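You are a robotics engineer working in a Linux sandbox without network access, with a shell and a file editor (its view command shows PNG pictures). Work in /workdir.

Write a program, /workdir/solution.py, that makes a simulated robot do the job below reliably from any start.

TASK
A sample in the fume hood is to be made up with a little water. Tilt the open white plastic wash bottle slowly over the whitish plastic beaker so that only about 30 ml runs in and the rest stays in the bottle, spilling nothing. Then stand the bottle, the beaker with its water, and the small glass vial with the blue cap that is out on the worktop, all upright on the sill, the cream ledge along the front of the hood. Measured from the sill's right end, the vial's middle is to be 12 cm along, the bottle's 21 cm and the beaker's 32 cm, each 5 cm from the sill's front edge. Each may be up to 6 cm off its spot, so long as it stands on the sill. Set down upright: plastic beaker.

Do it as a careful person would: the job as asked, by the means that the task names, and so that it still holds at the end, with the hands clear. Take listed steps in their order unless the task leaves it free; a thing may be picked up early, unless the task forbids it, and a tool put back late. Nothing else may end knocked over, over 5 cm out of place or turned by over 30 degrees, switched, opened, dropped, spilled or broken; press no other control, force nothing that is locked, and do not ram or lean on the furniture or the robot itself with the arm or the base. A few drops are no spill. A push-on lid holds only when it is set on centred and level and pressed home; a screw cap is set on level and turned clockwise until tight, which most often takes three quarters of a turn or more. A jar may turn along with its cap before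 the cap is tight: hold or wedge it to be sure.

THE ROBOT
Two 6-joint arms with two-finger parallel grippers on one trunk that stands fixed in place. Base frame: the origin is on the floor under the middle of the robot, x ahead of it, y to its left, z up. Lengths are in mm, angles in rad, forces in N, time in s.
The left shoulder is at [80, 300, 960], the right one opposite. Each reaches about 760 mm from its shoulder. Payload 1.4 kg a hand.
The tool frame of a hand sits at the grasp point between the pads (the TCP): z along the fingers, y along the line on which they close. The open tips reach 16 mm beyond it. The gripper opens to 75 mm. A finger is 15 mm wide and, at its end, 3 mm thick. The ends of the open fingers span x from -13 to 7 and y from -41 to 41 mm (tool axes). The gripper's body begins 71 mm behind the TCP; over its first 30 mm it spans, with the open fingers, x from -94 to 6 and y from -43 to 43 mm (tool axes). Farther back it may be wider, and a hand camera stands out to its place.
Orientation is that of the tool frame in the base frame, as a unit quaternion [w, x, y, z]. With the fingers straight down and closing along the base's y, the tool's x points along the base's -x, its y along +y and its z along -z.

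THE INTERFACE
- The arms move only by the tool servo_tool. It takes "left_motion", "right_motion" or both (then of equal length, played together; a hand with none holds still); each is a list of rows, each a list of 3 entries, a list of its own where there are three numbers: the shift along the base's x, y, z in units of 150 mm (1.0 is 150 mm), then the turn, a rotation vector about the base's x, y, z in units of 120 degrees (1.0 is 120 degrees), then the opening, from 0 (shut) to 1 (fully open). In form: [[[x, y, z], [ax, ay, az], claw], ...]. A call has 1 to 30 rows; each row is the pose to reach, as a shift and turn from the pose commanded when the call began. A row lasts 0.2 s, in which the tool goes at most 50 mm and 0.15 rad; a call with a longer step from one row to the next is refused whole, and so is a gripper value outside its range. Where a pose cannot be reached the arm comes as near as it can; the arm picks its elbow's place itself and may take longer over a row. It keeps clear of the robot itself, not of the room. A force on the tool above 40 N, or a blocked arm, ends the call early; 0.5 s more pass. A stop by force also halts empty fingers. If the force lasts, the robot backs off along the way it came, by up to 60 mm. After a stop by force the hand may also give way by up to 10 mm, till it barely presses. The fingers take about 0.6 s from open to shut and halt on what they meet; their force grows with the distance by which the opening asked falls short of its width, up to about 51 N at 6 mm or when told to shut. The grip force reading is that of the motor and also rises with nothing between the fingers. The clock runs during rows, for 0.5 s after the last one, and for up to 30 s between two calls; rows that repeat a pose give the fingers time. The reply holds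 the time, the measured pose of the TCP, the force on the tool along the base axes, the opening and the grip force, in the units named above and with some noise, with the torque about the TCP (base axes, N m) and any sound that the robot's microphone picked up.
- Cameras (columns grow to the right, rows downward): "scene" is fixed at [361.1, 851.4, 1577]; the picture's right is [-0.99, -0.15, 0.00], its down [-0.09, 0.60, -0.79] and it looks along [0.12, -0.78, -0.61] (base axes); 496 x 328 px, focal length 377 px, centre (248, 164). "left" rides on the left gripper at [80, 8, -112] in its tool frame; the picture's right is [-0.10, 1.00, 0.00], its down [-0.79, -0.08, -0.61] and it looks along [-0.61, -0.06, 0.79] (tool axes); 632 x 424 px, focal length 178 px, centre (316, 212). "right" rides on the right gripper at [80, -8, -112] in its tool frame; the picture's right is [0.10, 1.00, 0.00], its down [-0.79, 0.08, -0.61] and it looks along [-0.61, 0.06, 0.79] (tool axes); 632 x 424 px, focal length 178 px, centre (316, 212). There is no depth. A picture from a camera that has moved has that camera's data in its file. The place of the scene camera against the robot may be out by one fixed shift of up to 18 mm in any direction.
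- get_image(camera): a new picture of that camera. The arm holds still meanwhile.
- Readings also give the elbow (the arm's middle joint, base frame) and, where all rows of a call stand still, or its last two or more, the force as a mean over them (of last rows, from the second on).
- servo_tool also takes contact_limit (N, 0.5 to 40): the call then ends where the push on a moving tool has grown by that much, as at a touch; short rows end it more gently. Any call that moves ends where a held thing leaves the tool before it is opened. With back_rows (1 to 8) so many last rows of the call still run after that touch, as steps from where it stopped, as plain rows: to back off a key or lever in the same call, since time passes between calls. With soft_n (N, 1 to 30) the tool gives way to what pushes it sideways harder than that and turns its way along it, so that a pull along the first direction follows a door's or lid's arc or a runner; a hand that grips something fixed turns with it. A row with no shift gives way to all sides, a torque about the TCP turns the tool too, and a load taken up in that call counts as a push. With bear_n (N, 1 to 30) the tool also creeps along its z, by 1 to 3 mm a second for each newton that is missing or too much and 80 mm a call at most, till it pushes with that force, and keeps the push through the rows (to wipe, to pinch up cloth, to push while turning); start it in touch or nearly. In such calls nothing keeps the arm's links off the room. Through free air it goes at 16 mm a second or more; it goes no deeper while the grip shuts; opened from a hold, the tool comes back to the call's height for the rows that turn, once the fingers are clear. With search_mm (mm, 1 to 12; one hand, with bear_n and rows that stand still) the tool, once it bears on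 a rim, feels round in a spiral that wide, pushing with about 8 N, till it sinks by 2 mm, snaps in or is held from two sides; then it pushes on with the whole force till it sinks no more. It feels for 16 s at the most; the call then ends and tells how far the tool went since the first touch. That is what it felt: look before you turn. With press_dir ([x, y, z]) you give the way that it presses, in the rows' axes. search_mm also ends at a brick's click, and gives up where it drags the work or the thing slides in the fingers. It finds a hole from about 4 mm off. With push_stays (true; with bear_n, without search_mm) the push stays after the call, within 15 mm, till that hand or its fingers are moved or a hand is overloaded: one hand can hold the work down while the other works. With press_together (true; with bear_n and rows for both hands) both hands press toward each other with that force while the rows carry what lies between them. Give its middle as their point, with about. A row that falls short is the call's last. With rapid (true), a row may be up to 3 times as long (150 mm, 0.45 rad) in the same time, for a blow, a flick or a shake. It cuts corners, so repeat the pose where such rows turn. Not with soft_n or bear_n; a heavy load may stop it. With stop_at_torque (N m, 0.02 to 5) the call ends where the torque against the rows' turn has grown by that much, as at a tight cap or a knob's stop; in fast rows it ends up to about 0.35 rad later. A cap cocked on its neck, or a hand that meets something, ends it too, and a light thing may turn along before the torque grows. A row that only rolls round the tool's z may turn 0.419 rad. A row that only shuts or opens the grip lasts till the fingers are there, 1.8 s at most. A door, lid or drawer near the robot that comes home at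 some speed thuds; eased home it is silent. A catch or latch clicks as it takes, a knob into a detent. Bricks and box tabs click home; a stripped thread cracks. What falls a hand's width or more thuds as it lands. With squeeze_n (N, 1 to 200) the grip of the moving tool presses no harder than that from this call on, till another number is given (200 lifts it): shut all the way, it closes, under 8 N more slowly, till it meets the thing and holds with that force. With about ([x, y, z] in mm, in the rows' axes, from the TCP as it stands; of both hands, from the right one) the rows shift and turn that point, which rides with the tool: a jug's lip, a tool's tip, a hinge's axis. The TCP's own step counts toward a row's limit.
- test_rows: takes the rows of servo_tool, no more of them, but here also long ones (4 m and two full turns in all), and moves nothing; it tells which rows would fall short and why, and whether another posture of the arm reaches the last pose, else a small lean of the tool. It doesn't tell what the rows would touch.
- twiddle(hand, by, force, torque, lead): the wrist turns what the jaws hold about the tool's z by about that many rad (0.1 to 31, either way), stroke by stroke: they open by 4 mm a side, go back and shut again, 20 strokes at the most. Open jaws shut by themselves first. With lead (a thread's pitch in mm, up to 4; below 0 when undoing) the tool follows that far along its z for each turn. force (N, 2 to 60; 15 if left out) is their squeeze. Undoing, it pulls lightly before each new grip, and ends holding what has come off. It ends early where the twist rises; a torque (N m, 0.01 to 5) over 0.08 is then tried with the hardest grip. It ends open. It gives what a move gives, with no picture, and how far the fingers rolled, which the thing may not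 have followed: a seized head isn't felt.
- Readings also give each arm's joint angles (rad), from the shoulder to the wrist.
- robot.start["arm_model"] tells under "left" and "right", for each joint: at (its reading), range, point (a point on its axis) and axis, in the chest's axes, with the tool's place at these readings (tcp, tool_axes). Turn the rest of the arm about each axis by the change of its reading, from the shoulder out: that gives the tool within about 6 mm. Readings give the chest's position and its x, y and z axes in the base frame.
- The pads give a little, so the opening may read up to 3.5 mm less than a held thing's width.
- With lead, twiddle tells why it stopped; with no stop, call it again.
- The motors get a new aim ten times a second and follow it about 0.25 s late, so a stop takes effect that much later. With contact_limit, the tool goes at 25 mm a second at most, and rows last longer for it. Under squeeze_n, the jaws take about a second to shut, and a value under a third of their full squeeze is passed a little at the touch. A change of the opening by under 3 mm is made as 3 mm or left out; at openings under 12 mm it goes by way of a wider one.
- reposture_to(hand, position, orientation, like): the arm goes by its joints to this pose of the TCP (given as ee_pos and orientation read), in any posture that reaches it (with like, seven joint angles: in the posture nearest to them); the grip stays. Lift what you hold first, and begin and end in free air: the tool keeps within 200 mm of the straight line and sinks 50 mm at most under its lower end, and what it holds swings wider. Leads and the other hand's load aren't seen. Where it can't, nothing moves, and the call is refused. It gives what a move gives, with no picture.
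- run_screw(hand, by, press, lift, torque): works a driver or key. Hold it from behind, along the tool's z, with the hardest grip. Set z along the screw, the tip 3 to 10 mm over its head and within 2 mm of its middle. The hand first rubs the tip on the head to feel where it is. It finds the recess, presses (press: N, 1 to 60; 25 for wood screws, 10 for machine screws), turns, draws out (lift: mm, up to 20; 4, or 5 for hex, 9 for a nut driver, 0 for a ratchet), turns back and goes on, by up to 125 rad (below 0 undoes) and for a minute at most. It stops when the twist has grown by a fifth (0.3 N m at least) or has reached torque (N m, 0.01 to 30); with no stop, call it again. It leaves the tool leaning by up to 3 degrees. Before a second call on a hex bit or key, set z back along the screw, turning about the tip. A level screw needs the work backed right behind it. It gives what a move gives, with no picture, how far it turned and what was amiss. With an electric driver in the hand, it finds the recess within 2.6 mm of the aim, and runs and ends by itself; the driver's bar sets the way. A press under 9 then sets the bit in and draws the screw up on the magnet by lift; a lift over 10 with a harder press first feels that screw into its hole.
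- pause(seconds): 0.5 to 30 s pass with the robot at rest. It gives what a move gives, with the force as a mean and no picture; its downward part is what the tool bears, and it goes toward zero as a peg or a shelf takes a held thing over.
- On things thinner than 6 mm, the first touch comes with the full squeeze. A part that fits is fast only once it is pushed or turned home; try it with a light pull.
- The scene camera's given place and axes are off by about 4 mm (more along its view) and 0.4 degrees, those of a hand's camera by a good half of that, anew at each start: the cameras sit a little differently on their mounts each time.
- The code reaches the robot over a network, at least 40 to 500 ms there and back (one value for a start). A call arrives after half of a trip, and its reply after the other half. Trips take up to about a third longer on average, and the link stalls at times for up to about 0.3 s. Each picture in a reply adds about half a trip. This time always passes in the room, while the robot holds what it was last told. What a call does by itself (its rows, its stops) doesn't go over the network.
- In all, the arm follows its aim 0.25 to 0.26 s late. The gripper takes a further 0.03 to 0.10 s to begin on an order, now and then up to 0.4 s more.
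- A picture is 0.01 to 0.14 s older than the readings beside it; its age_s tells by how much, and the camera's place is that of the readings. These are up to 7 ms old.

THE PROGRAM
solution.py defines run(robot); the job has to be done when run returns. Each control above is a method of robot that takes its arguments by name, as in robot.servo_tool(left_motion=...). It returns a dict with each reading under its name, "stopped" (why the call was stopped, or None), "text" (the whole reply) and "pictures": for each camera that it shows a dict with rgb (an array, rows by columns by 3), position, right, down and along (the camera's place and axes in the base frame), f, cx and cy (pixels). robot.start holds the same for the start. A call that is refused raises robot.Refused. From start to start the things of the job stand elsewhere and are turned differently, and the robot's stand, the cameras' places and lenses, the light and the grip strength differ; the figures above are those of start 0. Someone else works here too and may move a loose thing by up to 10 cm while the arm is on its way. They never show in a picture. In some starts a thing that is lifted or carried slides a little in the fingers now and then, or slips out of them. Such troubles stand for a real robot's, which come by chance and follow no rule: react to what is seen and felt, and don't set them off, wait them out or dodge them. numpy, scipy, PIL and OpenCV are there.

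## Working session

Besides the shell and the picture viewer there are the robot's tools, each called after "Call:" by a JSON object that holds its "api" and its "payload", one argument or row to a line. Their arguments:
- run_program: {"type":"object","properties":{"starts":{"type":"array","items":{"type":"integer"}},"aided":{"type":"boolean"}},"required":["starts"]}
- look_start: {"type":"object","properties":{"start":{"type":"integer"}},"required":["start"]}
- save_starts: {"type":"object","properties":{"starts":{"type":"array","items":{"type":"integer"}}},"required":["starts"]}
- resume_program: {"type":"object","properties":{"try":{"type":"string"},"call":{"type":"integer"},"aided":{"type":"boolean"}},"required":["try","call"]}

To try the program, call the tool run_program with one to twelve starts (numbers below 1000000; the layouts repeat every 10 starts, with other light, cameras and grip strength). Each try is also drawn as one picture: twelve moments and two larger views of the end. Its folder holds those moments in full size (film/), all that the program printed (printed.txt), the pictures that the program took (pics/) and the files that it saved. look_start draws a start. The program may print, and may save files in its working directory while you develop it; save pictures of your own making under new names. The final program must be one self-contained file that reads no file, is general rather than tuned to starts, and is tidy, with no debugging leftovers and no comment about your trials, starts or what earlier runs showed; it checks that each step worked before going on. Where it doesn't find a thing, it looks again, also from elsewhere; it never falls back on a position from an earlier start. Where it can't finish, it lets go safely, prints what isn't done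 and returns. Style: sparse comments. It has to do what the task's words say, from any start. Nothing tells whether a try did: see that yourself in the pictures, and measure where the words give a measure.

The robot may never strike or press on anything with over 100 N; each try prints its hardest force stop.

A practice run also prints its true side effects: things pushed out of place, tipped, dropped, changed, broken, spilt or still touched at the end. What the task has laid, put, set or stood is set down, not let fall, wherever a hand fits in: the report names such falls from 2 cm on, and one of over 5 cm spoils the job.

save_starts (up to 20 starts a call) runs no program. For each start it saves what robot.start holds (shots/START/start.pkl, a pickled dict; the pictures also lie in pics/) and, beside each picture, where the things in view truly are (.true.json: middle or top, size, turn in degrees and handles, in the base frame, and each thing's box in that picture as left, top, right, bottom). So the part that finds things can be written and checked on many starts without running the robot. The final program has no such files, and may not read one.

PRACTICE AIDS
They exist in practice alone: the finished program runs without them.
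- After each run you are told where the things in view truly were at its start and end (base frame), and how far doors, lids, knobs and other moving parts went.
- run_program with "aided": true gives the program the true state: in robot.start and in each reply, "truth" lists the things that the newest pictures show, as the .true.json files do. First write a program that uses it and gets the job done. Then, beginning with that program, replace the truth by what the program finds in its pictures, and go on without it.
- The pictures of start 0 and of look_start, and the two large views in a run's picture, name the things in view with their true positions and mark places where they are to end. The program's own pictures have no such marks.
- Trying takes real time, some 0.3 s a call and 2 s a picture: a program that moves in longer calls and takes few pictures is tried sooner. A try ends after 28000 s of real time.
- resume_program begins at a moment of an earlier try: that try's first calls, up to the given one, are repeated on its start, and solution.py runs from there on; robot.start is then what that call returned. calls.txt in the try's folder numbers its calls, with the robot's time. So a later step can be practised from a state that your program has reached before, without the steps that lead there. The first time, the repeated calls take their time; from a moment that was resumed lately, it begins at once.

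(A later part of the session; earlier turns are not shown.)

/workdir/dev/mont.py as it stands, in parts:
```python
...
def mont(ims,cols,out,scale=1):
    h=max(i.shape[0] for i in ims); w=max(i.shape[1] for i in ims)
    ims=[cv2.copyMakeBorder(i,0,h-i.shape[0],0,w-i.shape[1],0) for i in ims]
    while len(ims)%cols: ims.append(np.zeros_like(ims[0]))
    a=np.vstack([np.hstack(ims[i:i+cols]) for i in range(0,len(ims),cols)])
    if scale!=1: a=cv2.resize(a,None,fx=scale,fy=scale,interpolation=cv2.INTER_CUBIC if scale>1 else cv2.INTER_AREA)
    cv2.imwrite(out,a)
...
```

```bash
cd /workdir; ls; ls dev runs; cat dev/arm.py dev/fit.py
```

```text
dev
pics
runs
shots
solution.py
start0
v
dev:
arm.py
exp.py
fit.py
geo.py
kin.py
lib0.py
lib1.py
lib2.py
mont.py
t1.py
t2.py
t3.py
t4.py
t5.py
zoom.py

runs:
002_start0
003_start0
004_start0
005_start1
005_start10
005_start2
005_start3
005_start4
005_start5
005_start6
005_start7
005_start8
005_start9
006_start0
006_start3
import numpy as np
from scipy.spatial.transform import Rotation as Rot
def rot(v): return Rot.from_rotvec(v).as_matrix()
def rvec(R): return Rot.from_matrix(R).as_rotvec()
def unit(v): return v/np.maximum(np.linalg.norm(v,axis=-1,keepdims=True),1e-9)
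def ori(yaw,pitch,roll=0):
    return Rot.from_euler('ZYX',[yaw,pitch,roll],degrees=True).as_matrix()@np.array([[0,0,1.],[0,1,0],[-1,0,0]])
class Kin:
    def __init__(s,start,hand):
        m=start['arm_model'][hand]; j=[0,1,3,4,5,6]
        s.axes=unit(np.array(m['axis'])[j]); s.points=np.array(m['point'])[j]+start['chest position']
        s.at=np.array(m['at'])[j]; s.lo,s.hi=np.array(m['range'])[j].T
        s.tcp=np.array(m['tcp'])+start['chest position']; s.tool=Rot.from_matrix(np.array(m['tool_axes']).T).as_matrix()
    def chain(s,q):
        R,t=np.eye(3),np.zeros(3); axes=[];points=[]
        for r,a,p in zip(rot(s.axes*(q-s.at)[:,None]),s.axes,s.points):
            axes.append(R@a); points.append(R@p+t)
            t=t+R@(p-r@p); R=R@r
        return R@s.tcp+t,R@s.tool,np.array(axes),np.array(points)
    def fk(s,q): return s.chain(q)[:2]
    def ik(s,p,R,q):
        for _ in range(40):
            p1,R1,axes,points=s.chain(q)
            e=np.r_[p-p1,200*rvec(R@R1.T)]; err=np.linalg.norm(e)
            if err<.02: break
            J=np.hstack([np.cross(axes,p1-points),200*axes]).T
            d=np.linalg.solve(J.T@J+(1+err)*np.eye(6),J.T@e)
            q=np.clip(q+d/max(1,2*np.abs(d).max()),np.maximum(s.lo,[-9,-9,.26,-9,-9,-9]),s.hi)
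        return q,err
import numpy as np, cv2
from scipy.spatial.transform import Rotation as Rot
from scipy.optimize import least_squares
UP=np.array([0,0,1.])
def unit(v): return v/np.maximum(np.linalg.norm(v,axis=-1,keepdims=True),1e-9)
def sample(img,uv):
    sh=uv.shape[:-1]; m=uv.reshape(-1,2).astype(np.float32); n=len(m)
    m=np.vstack([m,np.zeros((-n%1024,2),np.float32)]).reshape(-1,1024,2)
    o=cv2.remap(img,m,None,cv2.INTER_LINEAR,borderMode=cv2.BORDER_CONSTANT)
    return o.reshape((-1,)+img.shape[2:])[:n].reshape(sh+img.shape[2:])
class View:
    def __init__(s,p):
        s.rgb=np.asarray(p['rgb']); s.C=np.array(p['position'],float)
        s.R=np.array([p['right'],p['down'],p['along']],float); s.f=p['f']; s.c=np.array([p['cx'],p['cy']])-.5
        s.img=cv2.GaussianBlur(s.rgb.astype(np.float32),(0,0),.7)
        gx=cv2.Scharr(s.img,-1,1,0)/32; gy=cv2.Scharr(s.img,-1,0,1)/32
        xx,yy,xy=(gx*gx).mean(2),(gy*gy).mean(2),(gx*gy).mean(2)
        s.J=np.dstack([xx,yy,xy])
        s.edge=np.dstack([xx-yy,2*xy])/(xx+yy+6)[...,None]
    def px(s,X):
        d=(np.asarray(X)-s.C)@s.R.T
        return s.c+s.f*d[...,:2]/np.maximum(d[...,2:],1)
    def ray(s,uv):
        uv=np.asarray(uv,float); d=np.concatenate([(uv-s.c)/s.f,np.ones(uv.shape[:-1]+(1,))],-1)
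        return unit(d@s.R)
class Shape:
    def __init__(s,sides,rings):
        rows=[]
        for r1,z1,r2,z2,n in sides:
            for t in (np.arange(n)+.5)/n:
                for k in (1,-1): rows.append((r1+(r2-r1)*t,z1+(z2-z1)*t,(r2-r1)/(z2-z1),k,0))
        for r,z,a0,a1,n in rings:
            for t in (np.arange(n)+.5)/n: rows.append((r,z,0,0,np.radians(a0+(a1-a0)*t)))
        s.r,s.z,s.slope,s.side,s.az=np.array(rows).T
    def outline(s,v,P,a):
        P=np.asarray(P,float)[...,None,:]; d=v.C-P; h=d@a; e1=d-h[...,None]*a
        D=np.linalg.norm(e1,axis=-1); e1=e1/D[...,None]; e2=np.cross(a,e1)
        c=(s.r-s.slope*(s.z-h))/D; ok=(s.side==0)|(np.abs(c)<.9)
        az=np.where(s.side==0,s.az,s.side*np.arccos(np.clip(c,-1,1)))[...,None]
        out=np.cos(az)*e1+np.sin(az)*e2
        X=P+s.z[:,None]*a+s.r[:,None]*out
        T=np.where(s.side[:,None]==0,np.cross(a,out),a+s.slope[:,None]*out)
        uv=v.px(X); t=unit(v.px(X+.2*T)-uv)
        H,W=v.rgb.shape[:2]
        ok=ok&(uv[...,0]>2)&(uv[...,0]<W-3)&(uv[...,1]>2)&(uv[...,1]<H-3)
        return uv,np.stack([t[...,1],-t[...,0]],-1),ok,X
def match(edge,uv,n):
    e=sample(edge,uv)
    return e[...,0]*(n[...,0]**2-n[...,1]**2)+e[...,1]*2*n[...,0]*n[...,1]
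def edges(v,uv,n,w):
    o=np.arange(-w,w+.01,.25); J=sample(v.J,uv[:,None]+o[:,None]*n[:,None])
    nx,ny=n[:,:1],n[:,1:]
    en=J[...,0]*nx*nx+J[...,1]*ny*ny+2*J[...,2]*nx*ny; tot=J[...,0]+J[...,1]
    g=np.sqrt(np.maximum(en-4*(tot-en),0))
    pk=np.zeros_like(g,bool); pk[:,1:-1]=(g[:,1:-1]>=g[:,:-2])&(g[:,1:-1]>g[:,2:])
    sc=pk*g/(g+4)*np.exp(-.5*(o/(.7*w))**2); i=sc.argmax(1); k=np.arange(len(i))
    near=np.abs(o-o[i,None])<=1; ww=near*np.maximum(g-.6*g[k,i][:,None],0)+1e-9*near
    return (ww*o).sum(1)/ww.sum(1),np.where(sc[k,i]>0,g[k,i]/(g[k,i]+4),0)
def draw(v,uvs,box=None,s=4,flip=True,cols=((0,255,0),(0,0,255),(255,0,255),(0,255,255))):
    al=np.vstack(uvs)
    if box is None: box=np.r_[np.maximum(al.min(0)-8,0),np.minimum(al.max(0)+8,v.rgb.shape[1::-1])]
    x0,y0,x1,y1=box
    M=np.array([[s,0,-s*x0],[0,s,-s*y0]],float)
    im=cv2.warpAffine(np.ascontiguousarray(v.rgb[...,::-1]),M,(int((x1-x0)*s),int((y1-y0)*s)),flags=cv2.INTER_CUBIC)
    for j,u in enumerate(uvs):
        for p in u: cv2.circle(im,(int(round((p[0]-x0)*s)),int(round((p[1]-y0)*s))),1,cols[j%len(cols)],-1)
    return np.ascontiguousarray(im[::-1,::-1]) if flip else im
BOTTLE=Shape([(36.5,25,37,88,14),(37,90.8,33.4,96.6,3),(32.4,97.1,14.6,108.7,8),(13.6,111,13.6,126,6)],[(13.6,127,-180,180,20),(34,0,-60,60,6)])
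BEAKER=Shape([(29.3,6,30.8,82,14)],[(34,88,-180,180,40),(29.3,0,-70,70,10)])
def refine(v,S,P,a,ws=(5,3,2,1.5),piv=80):
    P0=np.array(P,float); e1=unit(np.cross(a,v.C-P0)); e2=np.cross(a,e1); a0=a; x=np.zeros(5)
    def pose(x):
        b=unit(a0+x[3]/100*e1+x[4]/100*e2); return P0+x[:3]+piv*(a0-b),b
    for w in ws:
        uv,n,ok,X=S.outline(v,*pose(x)); o,wt=edges(v,uv,n,w); q=uv+o[:,None]*n; wt=wt*ok
        x=least_squares(lambda x:np.r_[((S.outline(v,*pose(x))[0]-q)*n).sum(1)*wt,x[:3]/30,x[3:]/8],x,loss='cauchy',f_scale=w/4).x
    uv,n,ok,X=S.outline(v,*pose(x))
    return (*pose(x),match(v.edge,uv,n)[ok].mean())
def locate(v,S,P,a,span=15,step=2.):
    g=np.arange(-span,span+.1,step); ray=unit(P+60*a-v.C); e1=unit(np.cross(ray,a)); e2=np.cross(ray,e1)
    c=P+np.stack(np.meshgrid(g,g,[-12,0,12]),-1).reshape(-1,3)@np.array([e1,e2,ray])
    uv,n,ok,X=S.outline(v,c,a); sc=(match(cv2.GaussianBlur(v.edge,(0,0),1.2),uv,n)*ok).mean(1)
    return max((refine(v,S,c[i],a) for i in np.argsort(-sc)[:5]),key=lambda r:r[2])
```

```bash
cd /workdir; cat dev/lib2.py dev/exp.py dev/mont.py; cat runs/006_start0/printed.txt
```

```text
import pickle
JOINTS=[0,1,3,4,5,6]
FRICTION=np.array([3.5,9,9.5,8,5.5,5])/1000
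class Arm(Kin):
    def __init__(s,robot,hand):
        super().__init__(robot.start,hand)
        s.robot,s.hand=robot,hand; s.read(robot.start); s.aim=(s.p,s.R); s.bias=np.zeros(6); s.claw=1.; s.log=[]
    def read(s,r):
        w,x,y,z=r[s.hand+'_orientation']
        s.p=np.array(r[s.hand+'_ee_pos']); s.R=Rot.from_quat([x,y,z,w]).as_matrix()
        s.q=s.ik(s.p,s.R,np.array(r[s.hand+'_joint angles'])[JOINTS])[0]
        s.width=r[s.hand+'_width']; s.squeeze=r[s.hand+'_finger_force']; s.reply=r
    def send(s,aims,**kw):
        for i in range(0,len(aims),30):
            p0,R0=s.aim; part=aims[i:i+30]
            rows=[[((p-p0)/150).tolist(),(rvec(R@R0.T)/np.radians(120)).tolist(),s.claw] for p,R in part]
            r=s.robot.servo_tool(**{s.hand+'_motion':rows},**kw); s.read(r); s.aim=part[-1]
            for l in r['text'].split('\n'):
                if not l.startswith(('left_','right_','chest','clock','left joints','right joints')) and l.replace('click','').strip(', ')!='heard:': print('  >>',l)
            if r['stopped']:
                print('STOP',r['stopped'],r['clock']); s.aim=s.fk(s.q+s.bias); return False
        return True
    def follow(s,poses,hold=1,**kw):
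        q=q0=s.q; off=s.ik(*s.aim,q)[0]-q; aims=[]; ref=q.copy(); way=np.zeros(6)
        for p,R in poses:
            q,err=s.ik(p,R,q)
            if err>1: print('UNREACH',err,p)
            moved=np.abs(q-ref)>.002
            way=np.where(moved,np.sign(q-ref),way); ref=np.where(moved,q,ref)
            off=np.where(way!=0,off+np.clip(s.bias+way*FRICTION-off,-.01,.01),off)
            aims.append(s.fk(q+off))
        off=np.where(way!=0,s.bias+way*FRICTION,off)
        aims+=[s.fk(q+off)]*hold
        ok=s.send(aims,**kw)
        if ok: s.bias+=np.where(way!=0,.6*(q-s.q),0)
        return ok
    def move(s,p,R,speed=25,turn=.08,hold=1,**kw):
        dp=np.array(p)-s.p; dr=rvec(R@s.R.T)
        n=int(np.ceil(1.4*max(1.5,np.linalg.norm(dp)/speed,np.linalg.norm(dr)/turn)))
        t=np.arange(1,n+1)/n; t=t*t*(3-2*t)
        ok=s.follow([(s.p+k*dp,rot(k*dr)@s.R) for k in t],hold,**kw)
        print(s.hand,'miss',np.round((s.p-p)@R,1),np.round(np.degrees(rvec(s.R@R.T)),1),'bias',np.round(s.bias*1000),'w',s.width,'t',s.reply['clock'])
        return ok
    def grip(s,claw,**kw):
        s.claw=claw; s.send([s.aim]*3,**kw); print('grip',s.width,s.squeeze)
    def look(s,tag='',cam=None):
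        cam=cam or s.hand; r=s.robot.get_image(camera=cam); s.truth={t['name']:t for t in r.get('truth',[])}
        s.log.append(dict(tag=tag,cam=cam,pic=r['pictures'][cam],p=s.p,R=s.R,q=s.q,t=s.reply['clock'],w=s.width,truth=s.truth))
        return View(r['pictures'][cam])
np.set_printoptions(precision=2,suppress=True,linewidth=160)
def run(robot):
    L,A=Arm(robot,'left'),Arm(robot,'right')
    try: job(robot,L,A)
    finally: pickle.dump(A.log,open('log.pkl','wb'))
def job(robot,L,A):
    T={t['name']:t for t in robot.start['truth']}
    sx,sy,_=T['hood sill']['top']; o=np.array([sx-564,sy-150,0.])
    L.move([280,330,1030],ori(-5,55),speed=30)
    A.move([250,A.p[1],1030],ori(0,50),speed=30)
    A.move([290,-200,1070],ori(15,48),speed=30)
    A.move(o+[490,-160,1050],ori(12,40),speed=30)
    v=A.look('mid'); P=np.array(A.truth['wash bottle']['centre'])-[0,0,64]; a=UP
    H=74
    for back,sp in ((110,20),(60,10),(35,6),(-3,5)):
        P,a,sc=locate(v,BOTTLE,P,a,20 if back>100 else 8); print(P,a,sc,'in tool',(P+H*a-A.p)@A.R,A.truth.get('wash bottle',{}).get('centre'))
        R=rot(np.cross(UP,a))@ori(12,25)
        A.move(P+H*a-(back if back>0 else 3)*R[:,2],R,speed=sp)
        v=A.look('in%d'%back)
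    A.grip(0,squeeze_n=25)
    p0,R0=A.p,A.R
    A.move(A.p+[0,0,50],A.R,speed=10)
    v=A.look('lift'); P,a,sc=locate(v,BOTTLE,P+A.p-p0,a,6); print('in tool',(P+H*a-A.p)@A.R,a@A.R,sc)
    at=np.array([-np.cos(np.radians(25)),0,-np.sin(np.radians(25))]); lip=(P+127*a-A.p)@A.R
    def pour(Lp,th,psi=25,az=118):
        psi,th,az=np.radians([psi,th,az]); e=np.cos(psi)*np.array([0,1,0])+np.sin(psi)*np.cross([0,1,0],at)
        d=np.array([np.cos(az),np.sin(az),0]); a=np.cos(th)*UP+np.sin(th)*d; E=-np.sin(th)*UP+np.cos(th)*d
        R=np.array([a,E,np.cross(a,E)]).T@np.array([at,e,np.cross(at,e)])
        return Lp-R@lip,R
    M=o+[610,-90,1070],ori(22,25)
    A.move(*M,speed=15)
    for i in range(4): v=A.look('level0'); A.read(robot.pause(seconds=1))
    B=np.array(A.truth['plastic beaker']['centre'])-[0,0,46]; b=unit(np.array([-.07,.1,1]))
    B,b,sc=locate(v,BEAKER,B,b,20); rim=B+88*b; print('rim',rim,b,sc)
    d=np.array([np.cos(np.radians(118)),np.sin(np.radians(118)),0])
    Lp=rim+[0,0,58]-6*d
    A.move(*pour(Lp-45*d+[0,0,50],45,10),speed=15,turn=.06); A.look('45')
    A.move(*pour(Lp-5*d+[0,0,15],80),speed=15,turn=.06); A.look('80')
    for th in (86,90,93,96,98,100,102):
        A.move(*pour(Lp,th),turn=.02)
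        for i in range(3):
            v=A.look(str(th)); A.read(robot.pause(seconds=1))
        print(th,[(t['centre'],t['tilt']) for n,t in A.truth.items() if n in('wash bottle','plastic beaker')])
        if th in(98,102): A.look(str(th),'scene')
    A.move(*pour(Lp,86),turn=.06); A.look('86')
    A.move(*pour(Lp-45*d+[0,0,50],45,10),speed=15,turn=.06)
    A.move(*M,speed=15)
    for i in range(4): v=A.look('level1'); A.read(robot.pause(seconds=1))
    R=rot(np.cross(UP,a))@ori(20,25); base=lip-127*at
    G=o+[560,-52,918]
    A.move(G+[0,0,25]-R@base,R,speed=15); A.look('above')
    for z in (12,6,0,-6,-12):
        A.move(G+[0,0,z]-R@base,R,speed=3); A.look('down'); print(A.reply['right_wrist_force'],A.truth['wash bottle']['centre'])
    A.aim=A.fk(A.q); A.send([A.aim]*2)
    A.grip(1); A.look('open'); print(A.truth['wash bottle'])
    A.move(A.p-40*A.R[:,2]+[0,0,15],A.R,speed=5); A.look('out'); print(A.truth['wash bottle'])
    A.move(A.p-60*A.R[:,2],A.R); A.look('out')
import sys,cv2,numpy as np,os
def mont(ims,cols,out,scale=1):
    h=max(i.shape[0] for i in ims); w=max(i.shape[1] for i in ims)
    ims=[cv2.copyMakeBorder(i,0,h-i.shape[0],0,w-i.shape[1],0) for i in ims]
    while len(ims)%cols: ims.append(np.zeros_like(ims[0]))
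    a=np.vstack([np.hstack(ims[i:i+cols]) for i in range(0,len(ims),cols)])
    if scale!=1: a=cv2.resize(a,None,fx=scale,fy=scale,interpolation=cv2.INTER_CUBIC if scale>1 else cv2.INTER_AREA)
    cv2.imwrite(out,a)
if __name__=='__main__':
    cols=int(sys.argv[1]); sc=float(sys.argv[2]); ims=[]
    for f in sys.argv[3:]:
        i=cv2.imread(f)
        if 'scene' not in f and 'film' not in f: i=np.ascontiguousarray(i[::-1,::-1])
        cv2.putText(i,os.path.basename(f),(3,12),0,.4,(0,255,255),1); ims.append(i)
    mont(ims,cols,'/workdir/v/a.png',sc)
left miss [ 0.1 -0.7 -1.2] [ 0.1  0.  -0. ] bias [-3.  1.  2. -3. -3. -2.] w 75.0 t 3.0
right miss [ 0.5  0.1 -1.2] [ 0.1 -0.1  0. ] bias [ 1.  4.  0. -2.  2.  0.] w 75.0 t 6.5
right miss [0.  1.5 2.5] [-0.3  0.1 -0.1] bias [-5. -2. -1.  1. -5. -4.] w 75.0 t 8.5
right miss [-1.1 -1.4 -2.1] [ 0.1 -0.3  0.3] bias [-2.  4. -4.  3.  0.  1.] w 75.0 t 11.3
[ 643.91 -158.5   900.32] [0.1  0.07 0.99] 0.7304390988410396 in tool [-41.8  -26.81 173.36] [648.0, -154.0, 960.0]
right miss [0.8 0.  0.5] [0.  0.3 0. ] bias [-2.  2. -2. -0.  1.  0.] w 75.0 t 13.8
[ 644.98 -159.43  898.59] [0.11 0.05 0.99] 0.692738017138048 in tool [ -0.38  -2.5  111.45] [648.0, -154.0, 960.0]
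right miss [-0.9 -2.3 -1.8] [ 0.2 -0.2  0. ] bias [ 2.  6. -6.  2.  5.  1.] w 75.0 t 16.8
[ 639.8  -160.25  898.76] [0.15 0.07 0.99] 0.6171088512081512 in tool [ 2.63  3.16 59.85] [648.0, -154.0, 960.0]
right miss [-1.5  0.  -0.8] [-0.2 -0.1 -0.1] bias [ 1.  7. -3. -1.  2.  2.] w 75.0 t 19.4
[ 643.1  -157.    898.25] [0.08 0.05 1.  ] 0.6905035238798309 in tool [ 2.14  2.67 34.57] [649.0, -154.0, 960.0]
right miss [3.4 1.  1.1] [-0.2  0.4 -0.2] bias [ 1.  5. -5. -2.  2.  1.] w 75.0 t 22.7
grip 71.4 25.5
right miss [13.1  0.3  4.5] [-0.7  2.3 -0. ] bias [  1.  -7.  -1. -19.   2.   1.] w 71.4 t 26.5
in tool [-2.05 -0.59 -0.1 ] [-0.86 -0.02 -0.5 ] 0.733597139489629
right miss [10.6  0.3  2.9] [-0.7  1.3  0.1] bias [  0. -11.  -9. -22.   2.   3.] w 71.4 t 29.6
rim [630.97  39.61 991.44] [-0.06  0.14  0.99] 0.831844895054374
right miss [ 1.5 -6.9 -4.8] [ 0.  -0.1 -1.2] bias [  3.  -5.  -7. -31.  -7.  -1.] w 71.4 t 42.0
right miss [-5.4 -0.   0.1] [1.  0.2 0.9] bias [  1.  -8.   2. -33.   4.  -7.] w 71.4 t 46.2
right miss [-1.6 -2.8  0.1] [ 0.6 -0.7  0.1] bias [  0.  -9.   3. -25.   5.  -8.] w 71.4 t 49.1
86 [([672.0, -19.0, 1036.0], 81), ([637.0, 36.0, 946.0], 7)]
right miss [-2.5  3.   1. ] [0.3 0.3 0.3] bias [ -1.  -9.  -1. -22.   9. -11.] w 71.4 t 56.7
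90 [([670.0, -19.0, 1034.0], 85), ([637.0, 36.0, 946.0], 8)]
right miss [-0.7  3.5  1.3] [-0.1  0.2  0.2] bias [ -0.  -7. -13. -15.  12. -10.] w 71.4 t 64.1
93 [([671.0, -21.0, 1038.0], 89), ([637.0, 36.0, 946.0], 7)]
right miss [-0.5  1.8  0.1] [-0.3  0.4  0.1] bias [ -1.  -7. -14. -19.  12.  -9.] w 71.4 t 71.2
96 [([671.0, -21.0, 1043.0], 92), ([637.0, 36.0, 946.0], 7)]
right miss [-1.1  3.   1.1] [-0.4  0.2 -0.1] bias [ -1.  -7. -17. -17.  11.  -7.] w 71.4 t 78.1
98 [([671.0, -21.0, 1044.0], 94), ([637.0, 36.0, 946.0], 7)]
right miss [-1.5  3.3  1.2] [ 0.1  0.4 -0. ] bias [ -1. -10. -17. -18.  12. -11.] w 71.4 t 85.2
100 [([671.0, -21.0, 1045.0], 95), ([637.0, 36.0, 946.0], 7)]
right miss [0.2 1.3 1.3] [-0.3  0.1  0. ] bias [  0. -11. -17. -17.  12.  -8.] w 71.4 t 92.3
102 [([672.0, -21.0, 1050.0], 98), ([637.0, 36.0, 946.0], 7)]
right miss [ 0.9 -6.8 -4.2] [ 0.1 -0.5 -0.3] bias [ -1. -11.  -2. -29.   7.  -9.] w 71.2 t 100.2
right miss [ 7.1 -6.5  0.9] [-1.4 -0.7 -1.4] bias [  3. -11.  -7. -21. -10.   2.] w 71.2 t 104.8
right miss [1.6 2.7 0.3] [-0.1  0.5  0.6] bias [  2. -13.  -4. -27.  -5.   3.] w 71.0 t 108.6
right miss [1.6 2.4 0.9] [0.3 0.3 0.6] bias [  1. -15.  -6. -25.   2.   2.] w 71.0 t 118.4
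right miss [-0.4  1.2 -1.7] [ 0.4 -0.2  0. ] bias [  1. -10. -12. -20.   3.   2.] w 71.0 t 120.6
[0.6, 0.6, -0.6] [567.0, -47.0, 990.0]
right miss [-3.8  0.6 -2.1] [ 0.2 -0.6  0. ] bias [  1.  -5. -14. -16.   3.   3.] w 71.0 t 122.5
[0.5, 0.3, 1.2] [568.0, -47.0, 987.0]
right miss [-6.4 -1.  -2.1] [ 0.4 -0.9 -0. ] bias [  2.   0. -13. -12.   3.   3.] w 71.0 t 124.5
[-1.0, 0.1, 0.9] [570.0, -46.0, 984.0]
right miss [-12.9   0.2  -1.9] [ 1.  -1.9 -0. ] bias [ 2.  5. -8. -0.  3.  3.] w 71.0 t 126.7
[-1.4, 0.3, 2.3] [573.0, -44.0, 984.0]
right miss [-19.    1.3  -3.4] [ 1.3 -2.6  0.1] bias [ 2. 14.  0. 14.  3.  3.] w 71.0 t 129.5
[-1.6, -0.3, 5.1] [574.0, -43.0, 985.0]
grip 75.0 0.0
{'name': 'wash bottle', 'centre': [583.0, -40.0, 981.0], 'size': [74.0, 74.0, 126.0], 'yaw': -84.0, 'tilt': 0, 'foot_top_z': [918.0, 1045.0]}
right miss [37.7  0.5 11.8] [-2.5  4.8  0.4] bias [  3. -16. -13.   1.   8.   3.] w 75.0 t 136.0
{'name': 'wash bottle', 'centre': [583.0, -40.0, 981.0], 'size': [74.0, 74.0, 126.0], 'yaw': -84.0, 'tilt': 0, 'foot_top_z': [918.0, 1045.0]}
right miss [14.9  0.7  5. ] [-0.7  1.8 -0.2] bias [  2. -25. -25.   0.   6.  -2.] w 75.0 t 137.8
```

```bash
cd /workdir; cat runs/006_start3/printed.txt | tail -50; ls runs/006_start0 runs/006_start0/pics | head -90; cat shots/0/pics/*right*.true.json | head -c 5000
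```

```text
right miss [0.8 1.6 1. ] [-0.1  0.1  0.2] bias [-5. -1. -1.  2. -4.  1.] w 75.0 t 10.5
right miss [ 2.  -0.5  1. ] [ 0.2  0.3 -0.4] bias [-4. -1. -4.  2. -3. -4.] w 75.0 t 12.8
[ 541.97 -170.94  883.69] [0.15 0.07 0.99] 0.7841099814030297 in tool [-33.34 -38.24 179.9 ] [548.0, -154.0, 960.0]
right miss [1.9 0.9 1.4] [-0.2  0.4  0. ] bias [-5. -5. -4.  1. -5. -4.] w 75.0 t 15.7
[ 550.02 -163.91  881.7 ] [0.06 0.03 1.  ] 0.5909705772612978 in tool [ -3.41   2.86 111.43] [548.0, -154.0, 960.0]
right miss [-1.4 -2.8 -0.4] [-0.1 -0.1  0.2] bias [-0. -3. -2. -1.  1. -4.] w 75.0 t 19.2
[ 544.19 -160.85  881.28] [0.08 0.04 1.  ] 0.6341105348495808 in tool [ 3.5   7.06 57.72] [548.0, -154.0, 960.0]
right miss [-3.3  0.4 -0.4] [-0.2 -0.8 -0. ] bias [-2. -2. -2. -1. -3. -1.] w 75.0 t 22.2
[ 551.56 -159.73  884.55] [0.08 0.06 1.  ] 0.7012169725846057 in tool [-2.66  0.72 40.02] [548.0, -154.0, 960.0]
right miss [-4.7 -1.8 -0.4] [ 0.2 -0.6 -0.1] bias [ 0. -0.  2. -0. -3. -1.] w 75.0 t 26.1
grip 71.0 24.5
right miss [16.9 -0.2  2.9] [-0.8  2.5  0. ] bias [  0.  -8.  -7. -12.  -3.  -1.] w 71.0 t 30.6
in tool [ 4.36 -0.13  1.75] [-0.88 -0.   -0.47] 0.744019806401445
right miss [5.8 1.4 0.3] [-0.3  1.2  0.2] bias [ -1. -10.  -8. -22.  -1.  -2.] w 71.0 t 34.6
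rim [541.37  35.89 974.18] [0.   0.15 0.99] 0.7483745784204057
right miss [ 1.7 -5.8 -1.8] [-0.4 -0.4 -1.1] bias [  1.  -8.  -4. -27. -12.  -2.] w 71.0 t 49.3
right miss [-3.  -0.  -0.9] [0.7 0.3 1. ] bias [  1.  -4.  -7. -26.   0.  -3.] w 71.0 t 54.0
right miss [-0.6 -3.3 -0.7] [ 0.7 -0.5  0.3] bias [  1.  -1.  -8. -19.   4.  -3.] w 71.0 t 57.3
86 [([569.0, -22.0, 1033.0], 82), ([537.0, 37.0, 946.0], 7)]
right miss [-0.9 -1.4 -0.9] [ 0.9 -0.1  0.3] bias [  1.   2. -10. -16.  10.  -8.] w 71.0 t 66.3
90 [([568.0, -23.0, 1036.0], 86), ([537.0, 36.0, 947.0], 6)]
right miss [-1.7 -3.8 -0.4] [ 0.7 -0.8  0.4] bias [  0.   3. -11.  -3.  12.  -5.] w 71.0 t 75.1
93 [([568.0, -21.0, 1041.0], 90), ([537.0, 37.0, 946.0], 7)]
right miss [-0.2 -4.  -0.8] [ 0.5 -0.5 -0.1] bias [-1.  3. -6. -1. 11. -7.] w 71.0 t 83.9
96 [([568.0, -23.0, 1046.0], 93), ([538.0, 35.0, 947.0], 5)]
right miss [ 1.7 -3.8 -1. ] [ 0.3 -0.3 -0.5] bias [ -1.   3.   3.  -8.   6. -10.] w 71.0 t 92.4
98 [([568.0, -25.0, 1048.0], 95), ([539.0, 34.0, 947.0], 3)]
right miss [ 0.6 -4.1 -1.4] [ 0.6 -0.7 -0. ] bias [ -2.   5.   4.  -1.   4. -11.] w 71.0 t 101.3
100 [([567.0, -24.0, 1051.0], 97), ([540.0, 34.0, 947.0], 3)]
right miss [ 2.1 -4.  -1. ] [ 0.6 -0.8  0. ] bias [-2.  9.  1.  9.  5. -8.] w 71.0 t 109.7
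102 [([567.0, -25.0, 1054.0], 99), ([540.0, 33.0, 947.0], 1)]
right miss [ 2.6 -3.9  1. ] [-0.4 -1.1 -0.4] bias [ 0.  7.  1. 22. -3.  2.] w 71.0 t 119.3
right miss [18.5  3.9  0.8] [-3.   2.  -1.7] bias [  5.   3.  -6.  -0. -21.   8.] w 71.0 t 124.5
right miss [10.4  6.   3. ] [-0.1  1.9  1.4] bias [ 3. -4. -8. -9. -6.  7.] w 71.0 t 128.7
right miss [5.  2.3 1.5] [-0.3  1.   0.6] bias [  2.  -9.  -7. -16.   0.   7.] w 71.0 t 140.3
right miss [-1.2  1.7 -1.2] [0.4 0.2 0.3] bias [  2.  -9.  -5. -20.   5.   7.] w 71.0 t 142.6
[2.0, 1.6, 0.9] [457.0, -42.0, 1003.0]
right miss [ 0.9  0.3 -0.2] [-0.   0.1 -0.1] bias [  2.  -9.  -5. -20.   4.   6.] w 71.0 t 144.9
[-0.2, -0.2, -0.5] [457.0, -43.0, 995.0]
right miss [-0.7  0.2 -1.2] [-0.1  0.3 -0.1] bias [  2.  -8.  -1. -29.   4.   4.] w 71.0 t 146.9
[0.4, -0.4, 0.5] [457.0, -43.0, 991.0]
right miss [ 0.2  0.4 -0.2] [-0.   0.1 -0.1] bias [  2.  -8.   0. -32.   4.   2.] w 71.0 t 149.3
[-0.2, 0.6, 0.9] [457.0, -42.0, 984.0]
right miss [-4.5  0.7 -0.4] [ 0.6 -1.  -0.1] bias [  2.  -6.  -2. -21.   4.   2.] w 71.0 t 151.4
[0.1, 1.0, 3.4] [459.0, -41.0, 982.0]
grip 75.0 0.1
{'name': 'wash bottle', 'centre': [460.0, -40.0, 981.0], 'size': [74.0, 74.0, 126.0], 'yaw': -82.0, 'tilt': 0, 'foot_top_z': [918.0, 1044.0]}
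right miss [-5.9  0.6  1.7] [ 0.8 -1.8 -0.1] bias [ 1. -5. -8.  6.  0.  6.] w 75.0 t 159.0
{'name': 'wash bottle', 'centre': [460.0, -40.0, 981.0], 'size': [74.0, 74.0, 126.0], 'yaw': -81.0, 'tilt': 0, 'foot_top_z': [918.0, 1044.0]}
right miss [-4.5  1.8 -0.6] [ 0.6 -0.9 -0.1] bias [-2. -4. -7. 16. -5.  5.] w 75.0 t 161.2
runs/006_start0:
calls.txt
film
film.png
log.pkl
pics
printed.txt
solution.py

runs/006_start0/pics:
000_left.json
000_left.png
000_right.json
000_right.png
000_scene.json
000_scene.png
006_right.json
006_right.png
009_right.json
009_right.png
011_right.json
011_right.png
014_right.json
014_right.png
016_right.json
016_right.png
020_right.json
020_right.png
022_right.json
022_right.png
024_right.json
024_right.png
027_right.json
027_right.png
029_right.json
029_right.png
034_right.json
034_right.png
036_right.json
036_right.png
039_right.json
039_right.png
041_right.json
041_right.png
043_right.json
043_right.png
047_right.json
047_right.png
049_right.json
049_right.png
052_right.json
052_right.png
055_right.json
055_right.png
058_right.json
058_right.png
060_right.json
060_right.png
064_right.json
064_right.png
066_right.json
066_right.png
068_right.json
068_right.png
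072_right.json
072_right.png
074_right.json
074_right.png
077_right.json
077_right.png
079_scene.json
079_scene.png
081_right.json
081_right.png
083_right.json
083_right.png
086_right.json
086_right.png
089_right.json
089_right.png
092_right.json
092_right.png
094_right.json
094_right.png
096_scene.json
096_scene.png
098_right.json
098_right.png
102_right.json
102_right.png
{"time_s": 0.0, "things": [{"name": "wash bottle", "centre": [648.0, -154.0, 960.0], "size": [74.0, 74.0, 126.0], "yaw": -90.0, "tilt": 0, "foot_top_z": [896.0, 1023.0], "box": [365, 364, 420, 424]}, {"name": "plastic beaker", "centre": [637.0, 36.0, 946.0], "size": [68.0, 65.0, 94.0], "yaw": -90.0, "tilt": 7, "foot_top_z": [895.0, 998.0], "box": [462, 364, 547, 424]}, {"name": "hood sill", "top": [564.0, 150.0, 918.0], "size": [600.0, 60.0], "yaw": -90.0, "box": [330, 292, 632, 365]}, {"name": "sample vial", "centre": [720.0, -140.0, 936.0], "size": [27.0, 27.0, 80.0], "yaw": -90.0, "tilt": 0, "foot_top_z": [896.0, 976.0], "box": [372, 377, 391, 408]}, {"name": "pink sill note", "centre": [548.0, 371.0, 917.0], "size": [47.0, 64.0, 3.0], "yaw": -90.0, "tilt": 0, "foot_top_z": [915.0, 919.0]}, {"name": "steel cannula", "centre": [556.0, 425.0, 923.0], "size": [173.0, 32.0, 10.0], "yaw": -83.0, "tilt": 13, "foot_top_z": [914.0, 932.0]}, {"name": "mantle plug", "centre": [489.0, -343.0, 944.0], "size": [42.0, 58.0, 40.0], "yaw": -90.0, "tilt": 90, "foot_top_z": [915.0, 973.0], "box": [241, 379, 246, 397]}, {"name": "stirrer knob", "centre": [631.0, 448.0, 919.0], "handles": [[630.0, 448.0, 919.0]], "moves": "turns", "axis": [0.91, -0.41, 0.0], "pivot": [637.0, 445.0, 919.0], "now": 120.0, "shut_open": [0.0, 240.0]}, {"name": "desiccator tube", "centre": [602.0, -213.0, 848.0], "corners": [[869.0, -222.0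, 984.0], [490.0, -200.0, 588.0], [480.0, -211.0, 751.0], [861.0, -229.0, 985.0]], "top_z": 985.0, "box": [345, 196, 359, 265]}, {"name": "water feed hose", "centre": [685.0, 186.0, 997.0], "corners": [[752.0, 69.0, 1014.0], [744.0, 333.0, 1118.0], [635.0, 268.0, 938.0], [651.0, 95.0, 967.0]], "top_z": 1118.0, "box": [518, 369, 632, 423]}, {"name": "nitrogen knob", "centre": [465.0, -328.0, 1177.0], "handles": [[460.0, -328.0, 1177.0]], "moves": "turns", "axis": [-1.0, 0.0, 0.0], "pivot": [500.0, -328.0, 1177.0], "now": 0.0, "shut_open": [0.0, 180.0]}, {"name": "blue retort stand", "centre": [728.0, 215.0, 1166.0], "size": [118.0, 157.0, 538.0], "yaw": -90.0, "tilt": 0, "foot_top_z": [896.0, 1435.0], "box": [493, 365, 589, 424]}, {"name": "mantle cord", "centre": [567.0, -18.0, 850.0], "corners": [[830.0, 293.0, 925.0], [821.0, 299.0, 926.0], [479.0, -344.0, 904.0], [479.0, -344.0, 904.0]], "top_z": 934.0, "box": [281, 233, 566, 398]}, {"name": "heating mantle", "centre": [745.0, 397.0, 976.0], "size": [234.0, 234.0, 159.0], "yaw": -90.0, "tilt": 0, "foot_top_z": [896.0, 1055.0], "box": [539, 365, 632, 424]}, {"name": "three-neck flask", "centre": [745.0, 397.0, 1011.0], "size": [102.0, 102.0, 121.0], "yaw": -90.0, "tilt": 0, "foot_top_z": [950.0, 1072.0]}, {"name": "packing slab", "centre": [353.0, 682.0, 839.0], "size": [262.0, 270.0, 37.0], "yaw": -90.0, "tilt": 0, "foot_top_z": [820.0, 857.0]}]}
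```

```bash
cd /workdir; cat > dev/show.py <<'EOF'
import sys,pickle,cv2,numpy as np
sys.path.insert(0,'/workdir/dev')
from mont import mont
# usage: show.py log cols scale idx...
log=pickle.load(open(sys.argv[1],'rb'))
if len(sys.argv)==2:
    print([(i,e['tag'],e['cam']) for i,e in enumerate(log)]); sys.exit()
ims=[]
for i in sys.argv[4:]:
    e=log[int(i)]; im=np.ascontiguousarray(np.asarray(e['pic']['rgb'])[...,::-1])
    if e['cam']!='scene': im=np.ascontiguousarray(im[::-1,::-1])
    cv2.putText(im,'%s %s'%(i,e['tag']),(3,12),0,.45,(0,255,255),1); ims.append(im)
mont(ims,int(sys.argv[2]),'/workdir/v/a.png',float(sys.argv[3]))
EOF
python3 dev/show.py runs/006_start0/log.pkl; python3 dev/show.py runs/006_start0/log.pkl 2 1.3 9 11 31 39
```

```text
[(0, 'mid', 'right'), (1, 'in110', 'right'), (2, 'in60', 'right'), (3, 'in35', 'right'), (4, 'in-3', 'right'), (5, 'lift', 'right'), (6, 'level0', 'right'), (7, 'level0', 'right'), (8, 'level0', 'right'), (9, 'level0', 'right'), (10, '45', 'right'), (11, '80', 'right'), (12, '86', 'right'), (13, '86', 'right'), (14, '86', 'right'), (15, '90', 'right'), (16, '90', 'right'), (17, '90', 'right'), (18, '93', 'right'), (19, '93', 'right'), (20, '93', 'right'), (21, '96', 'right'), (22, '96', 'right'), (23, '96', 'right'), (24, '98', 'right'), (25, '98', 'right'), (26, '98', 'right'), (27, '98', 'scene'), (28, '100', 'right'), (29, '100', 'right'), (30, '100', 'right'), (31, '102', 'right'), (32, '102', 'right'), (33, '102', 'right'), (34, '102', 'scene'), (35, '86', 'right'), (36, 'level1', 'right'), (37, 'level1', 'right'), (38, 'level1', 'right'), (39, 'level1', 'right'), (40, 'above', 'right'), (41, 'down', 'right'), (42, 'down', 'right'), (43, 'down', 'right'), (44, 'down', 'right'), (45, 'down', 'right'), (46, 'open', 'right'),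 (47, 'out', 'right'), (48, 'out', 'right')]
```

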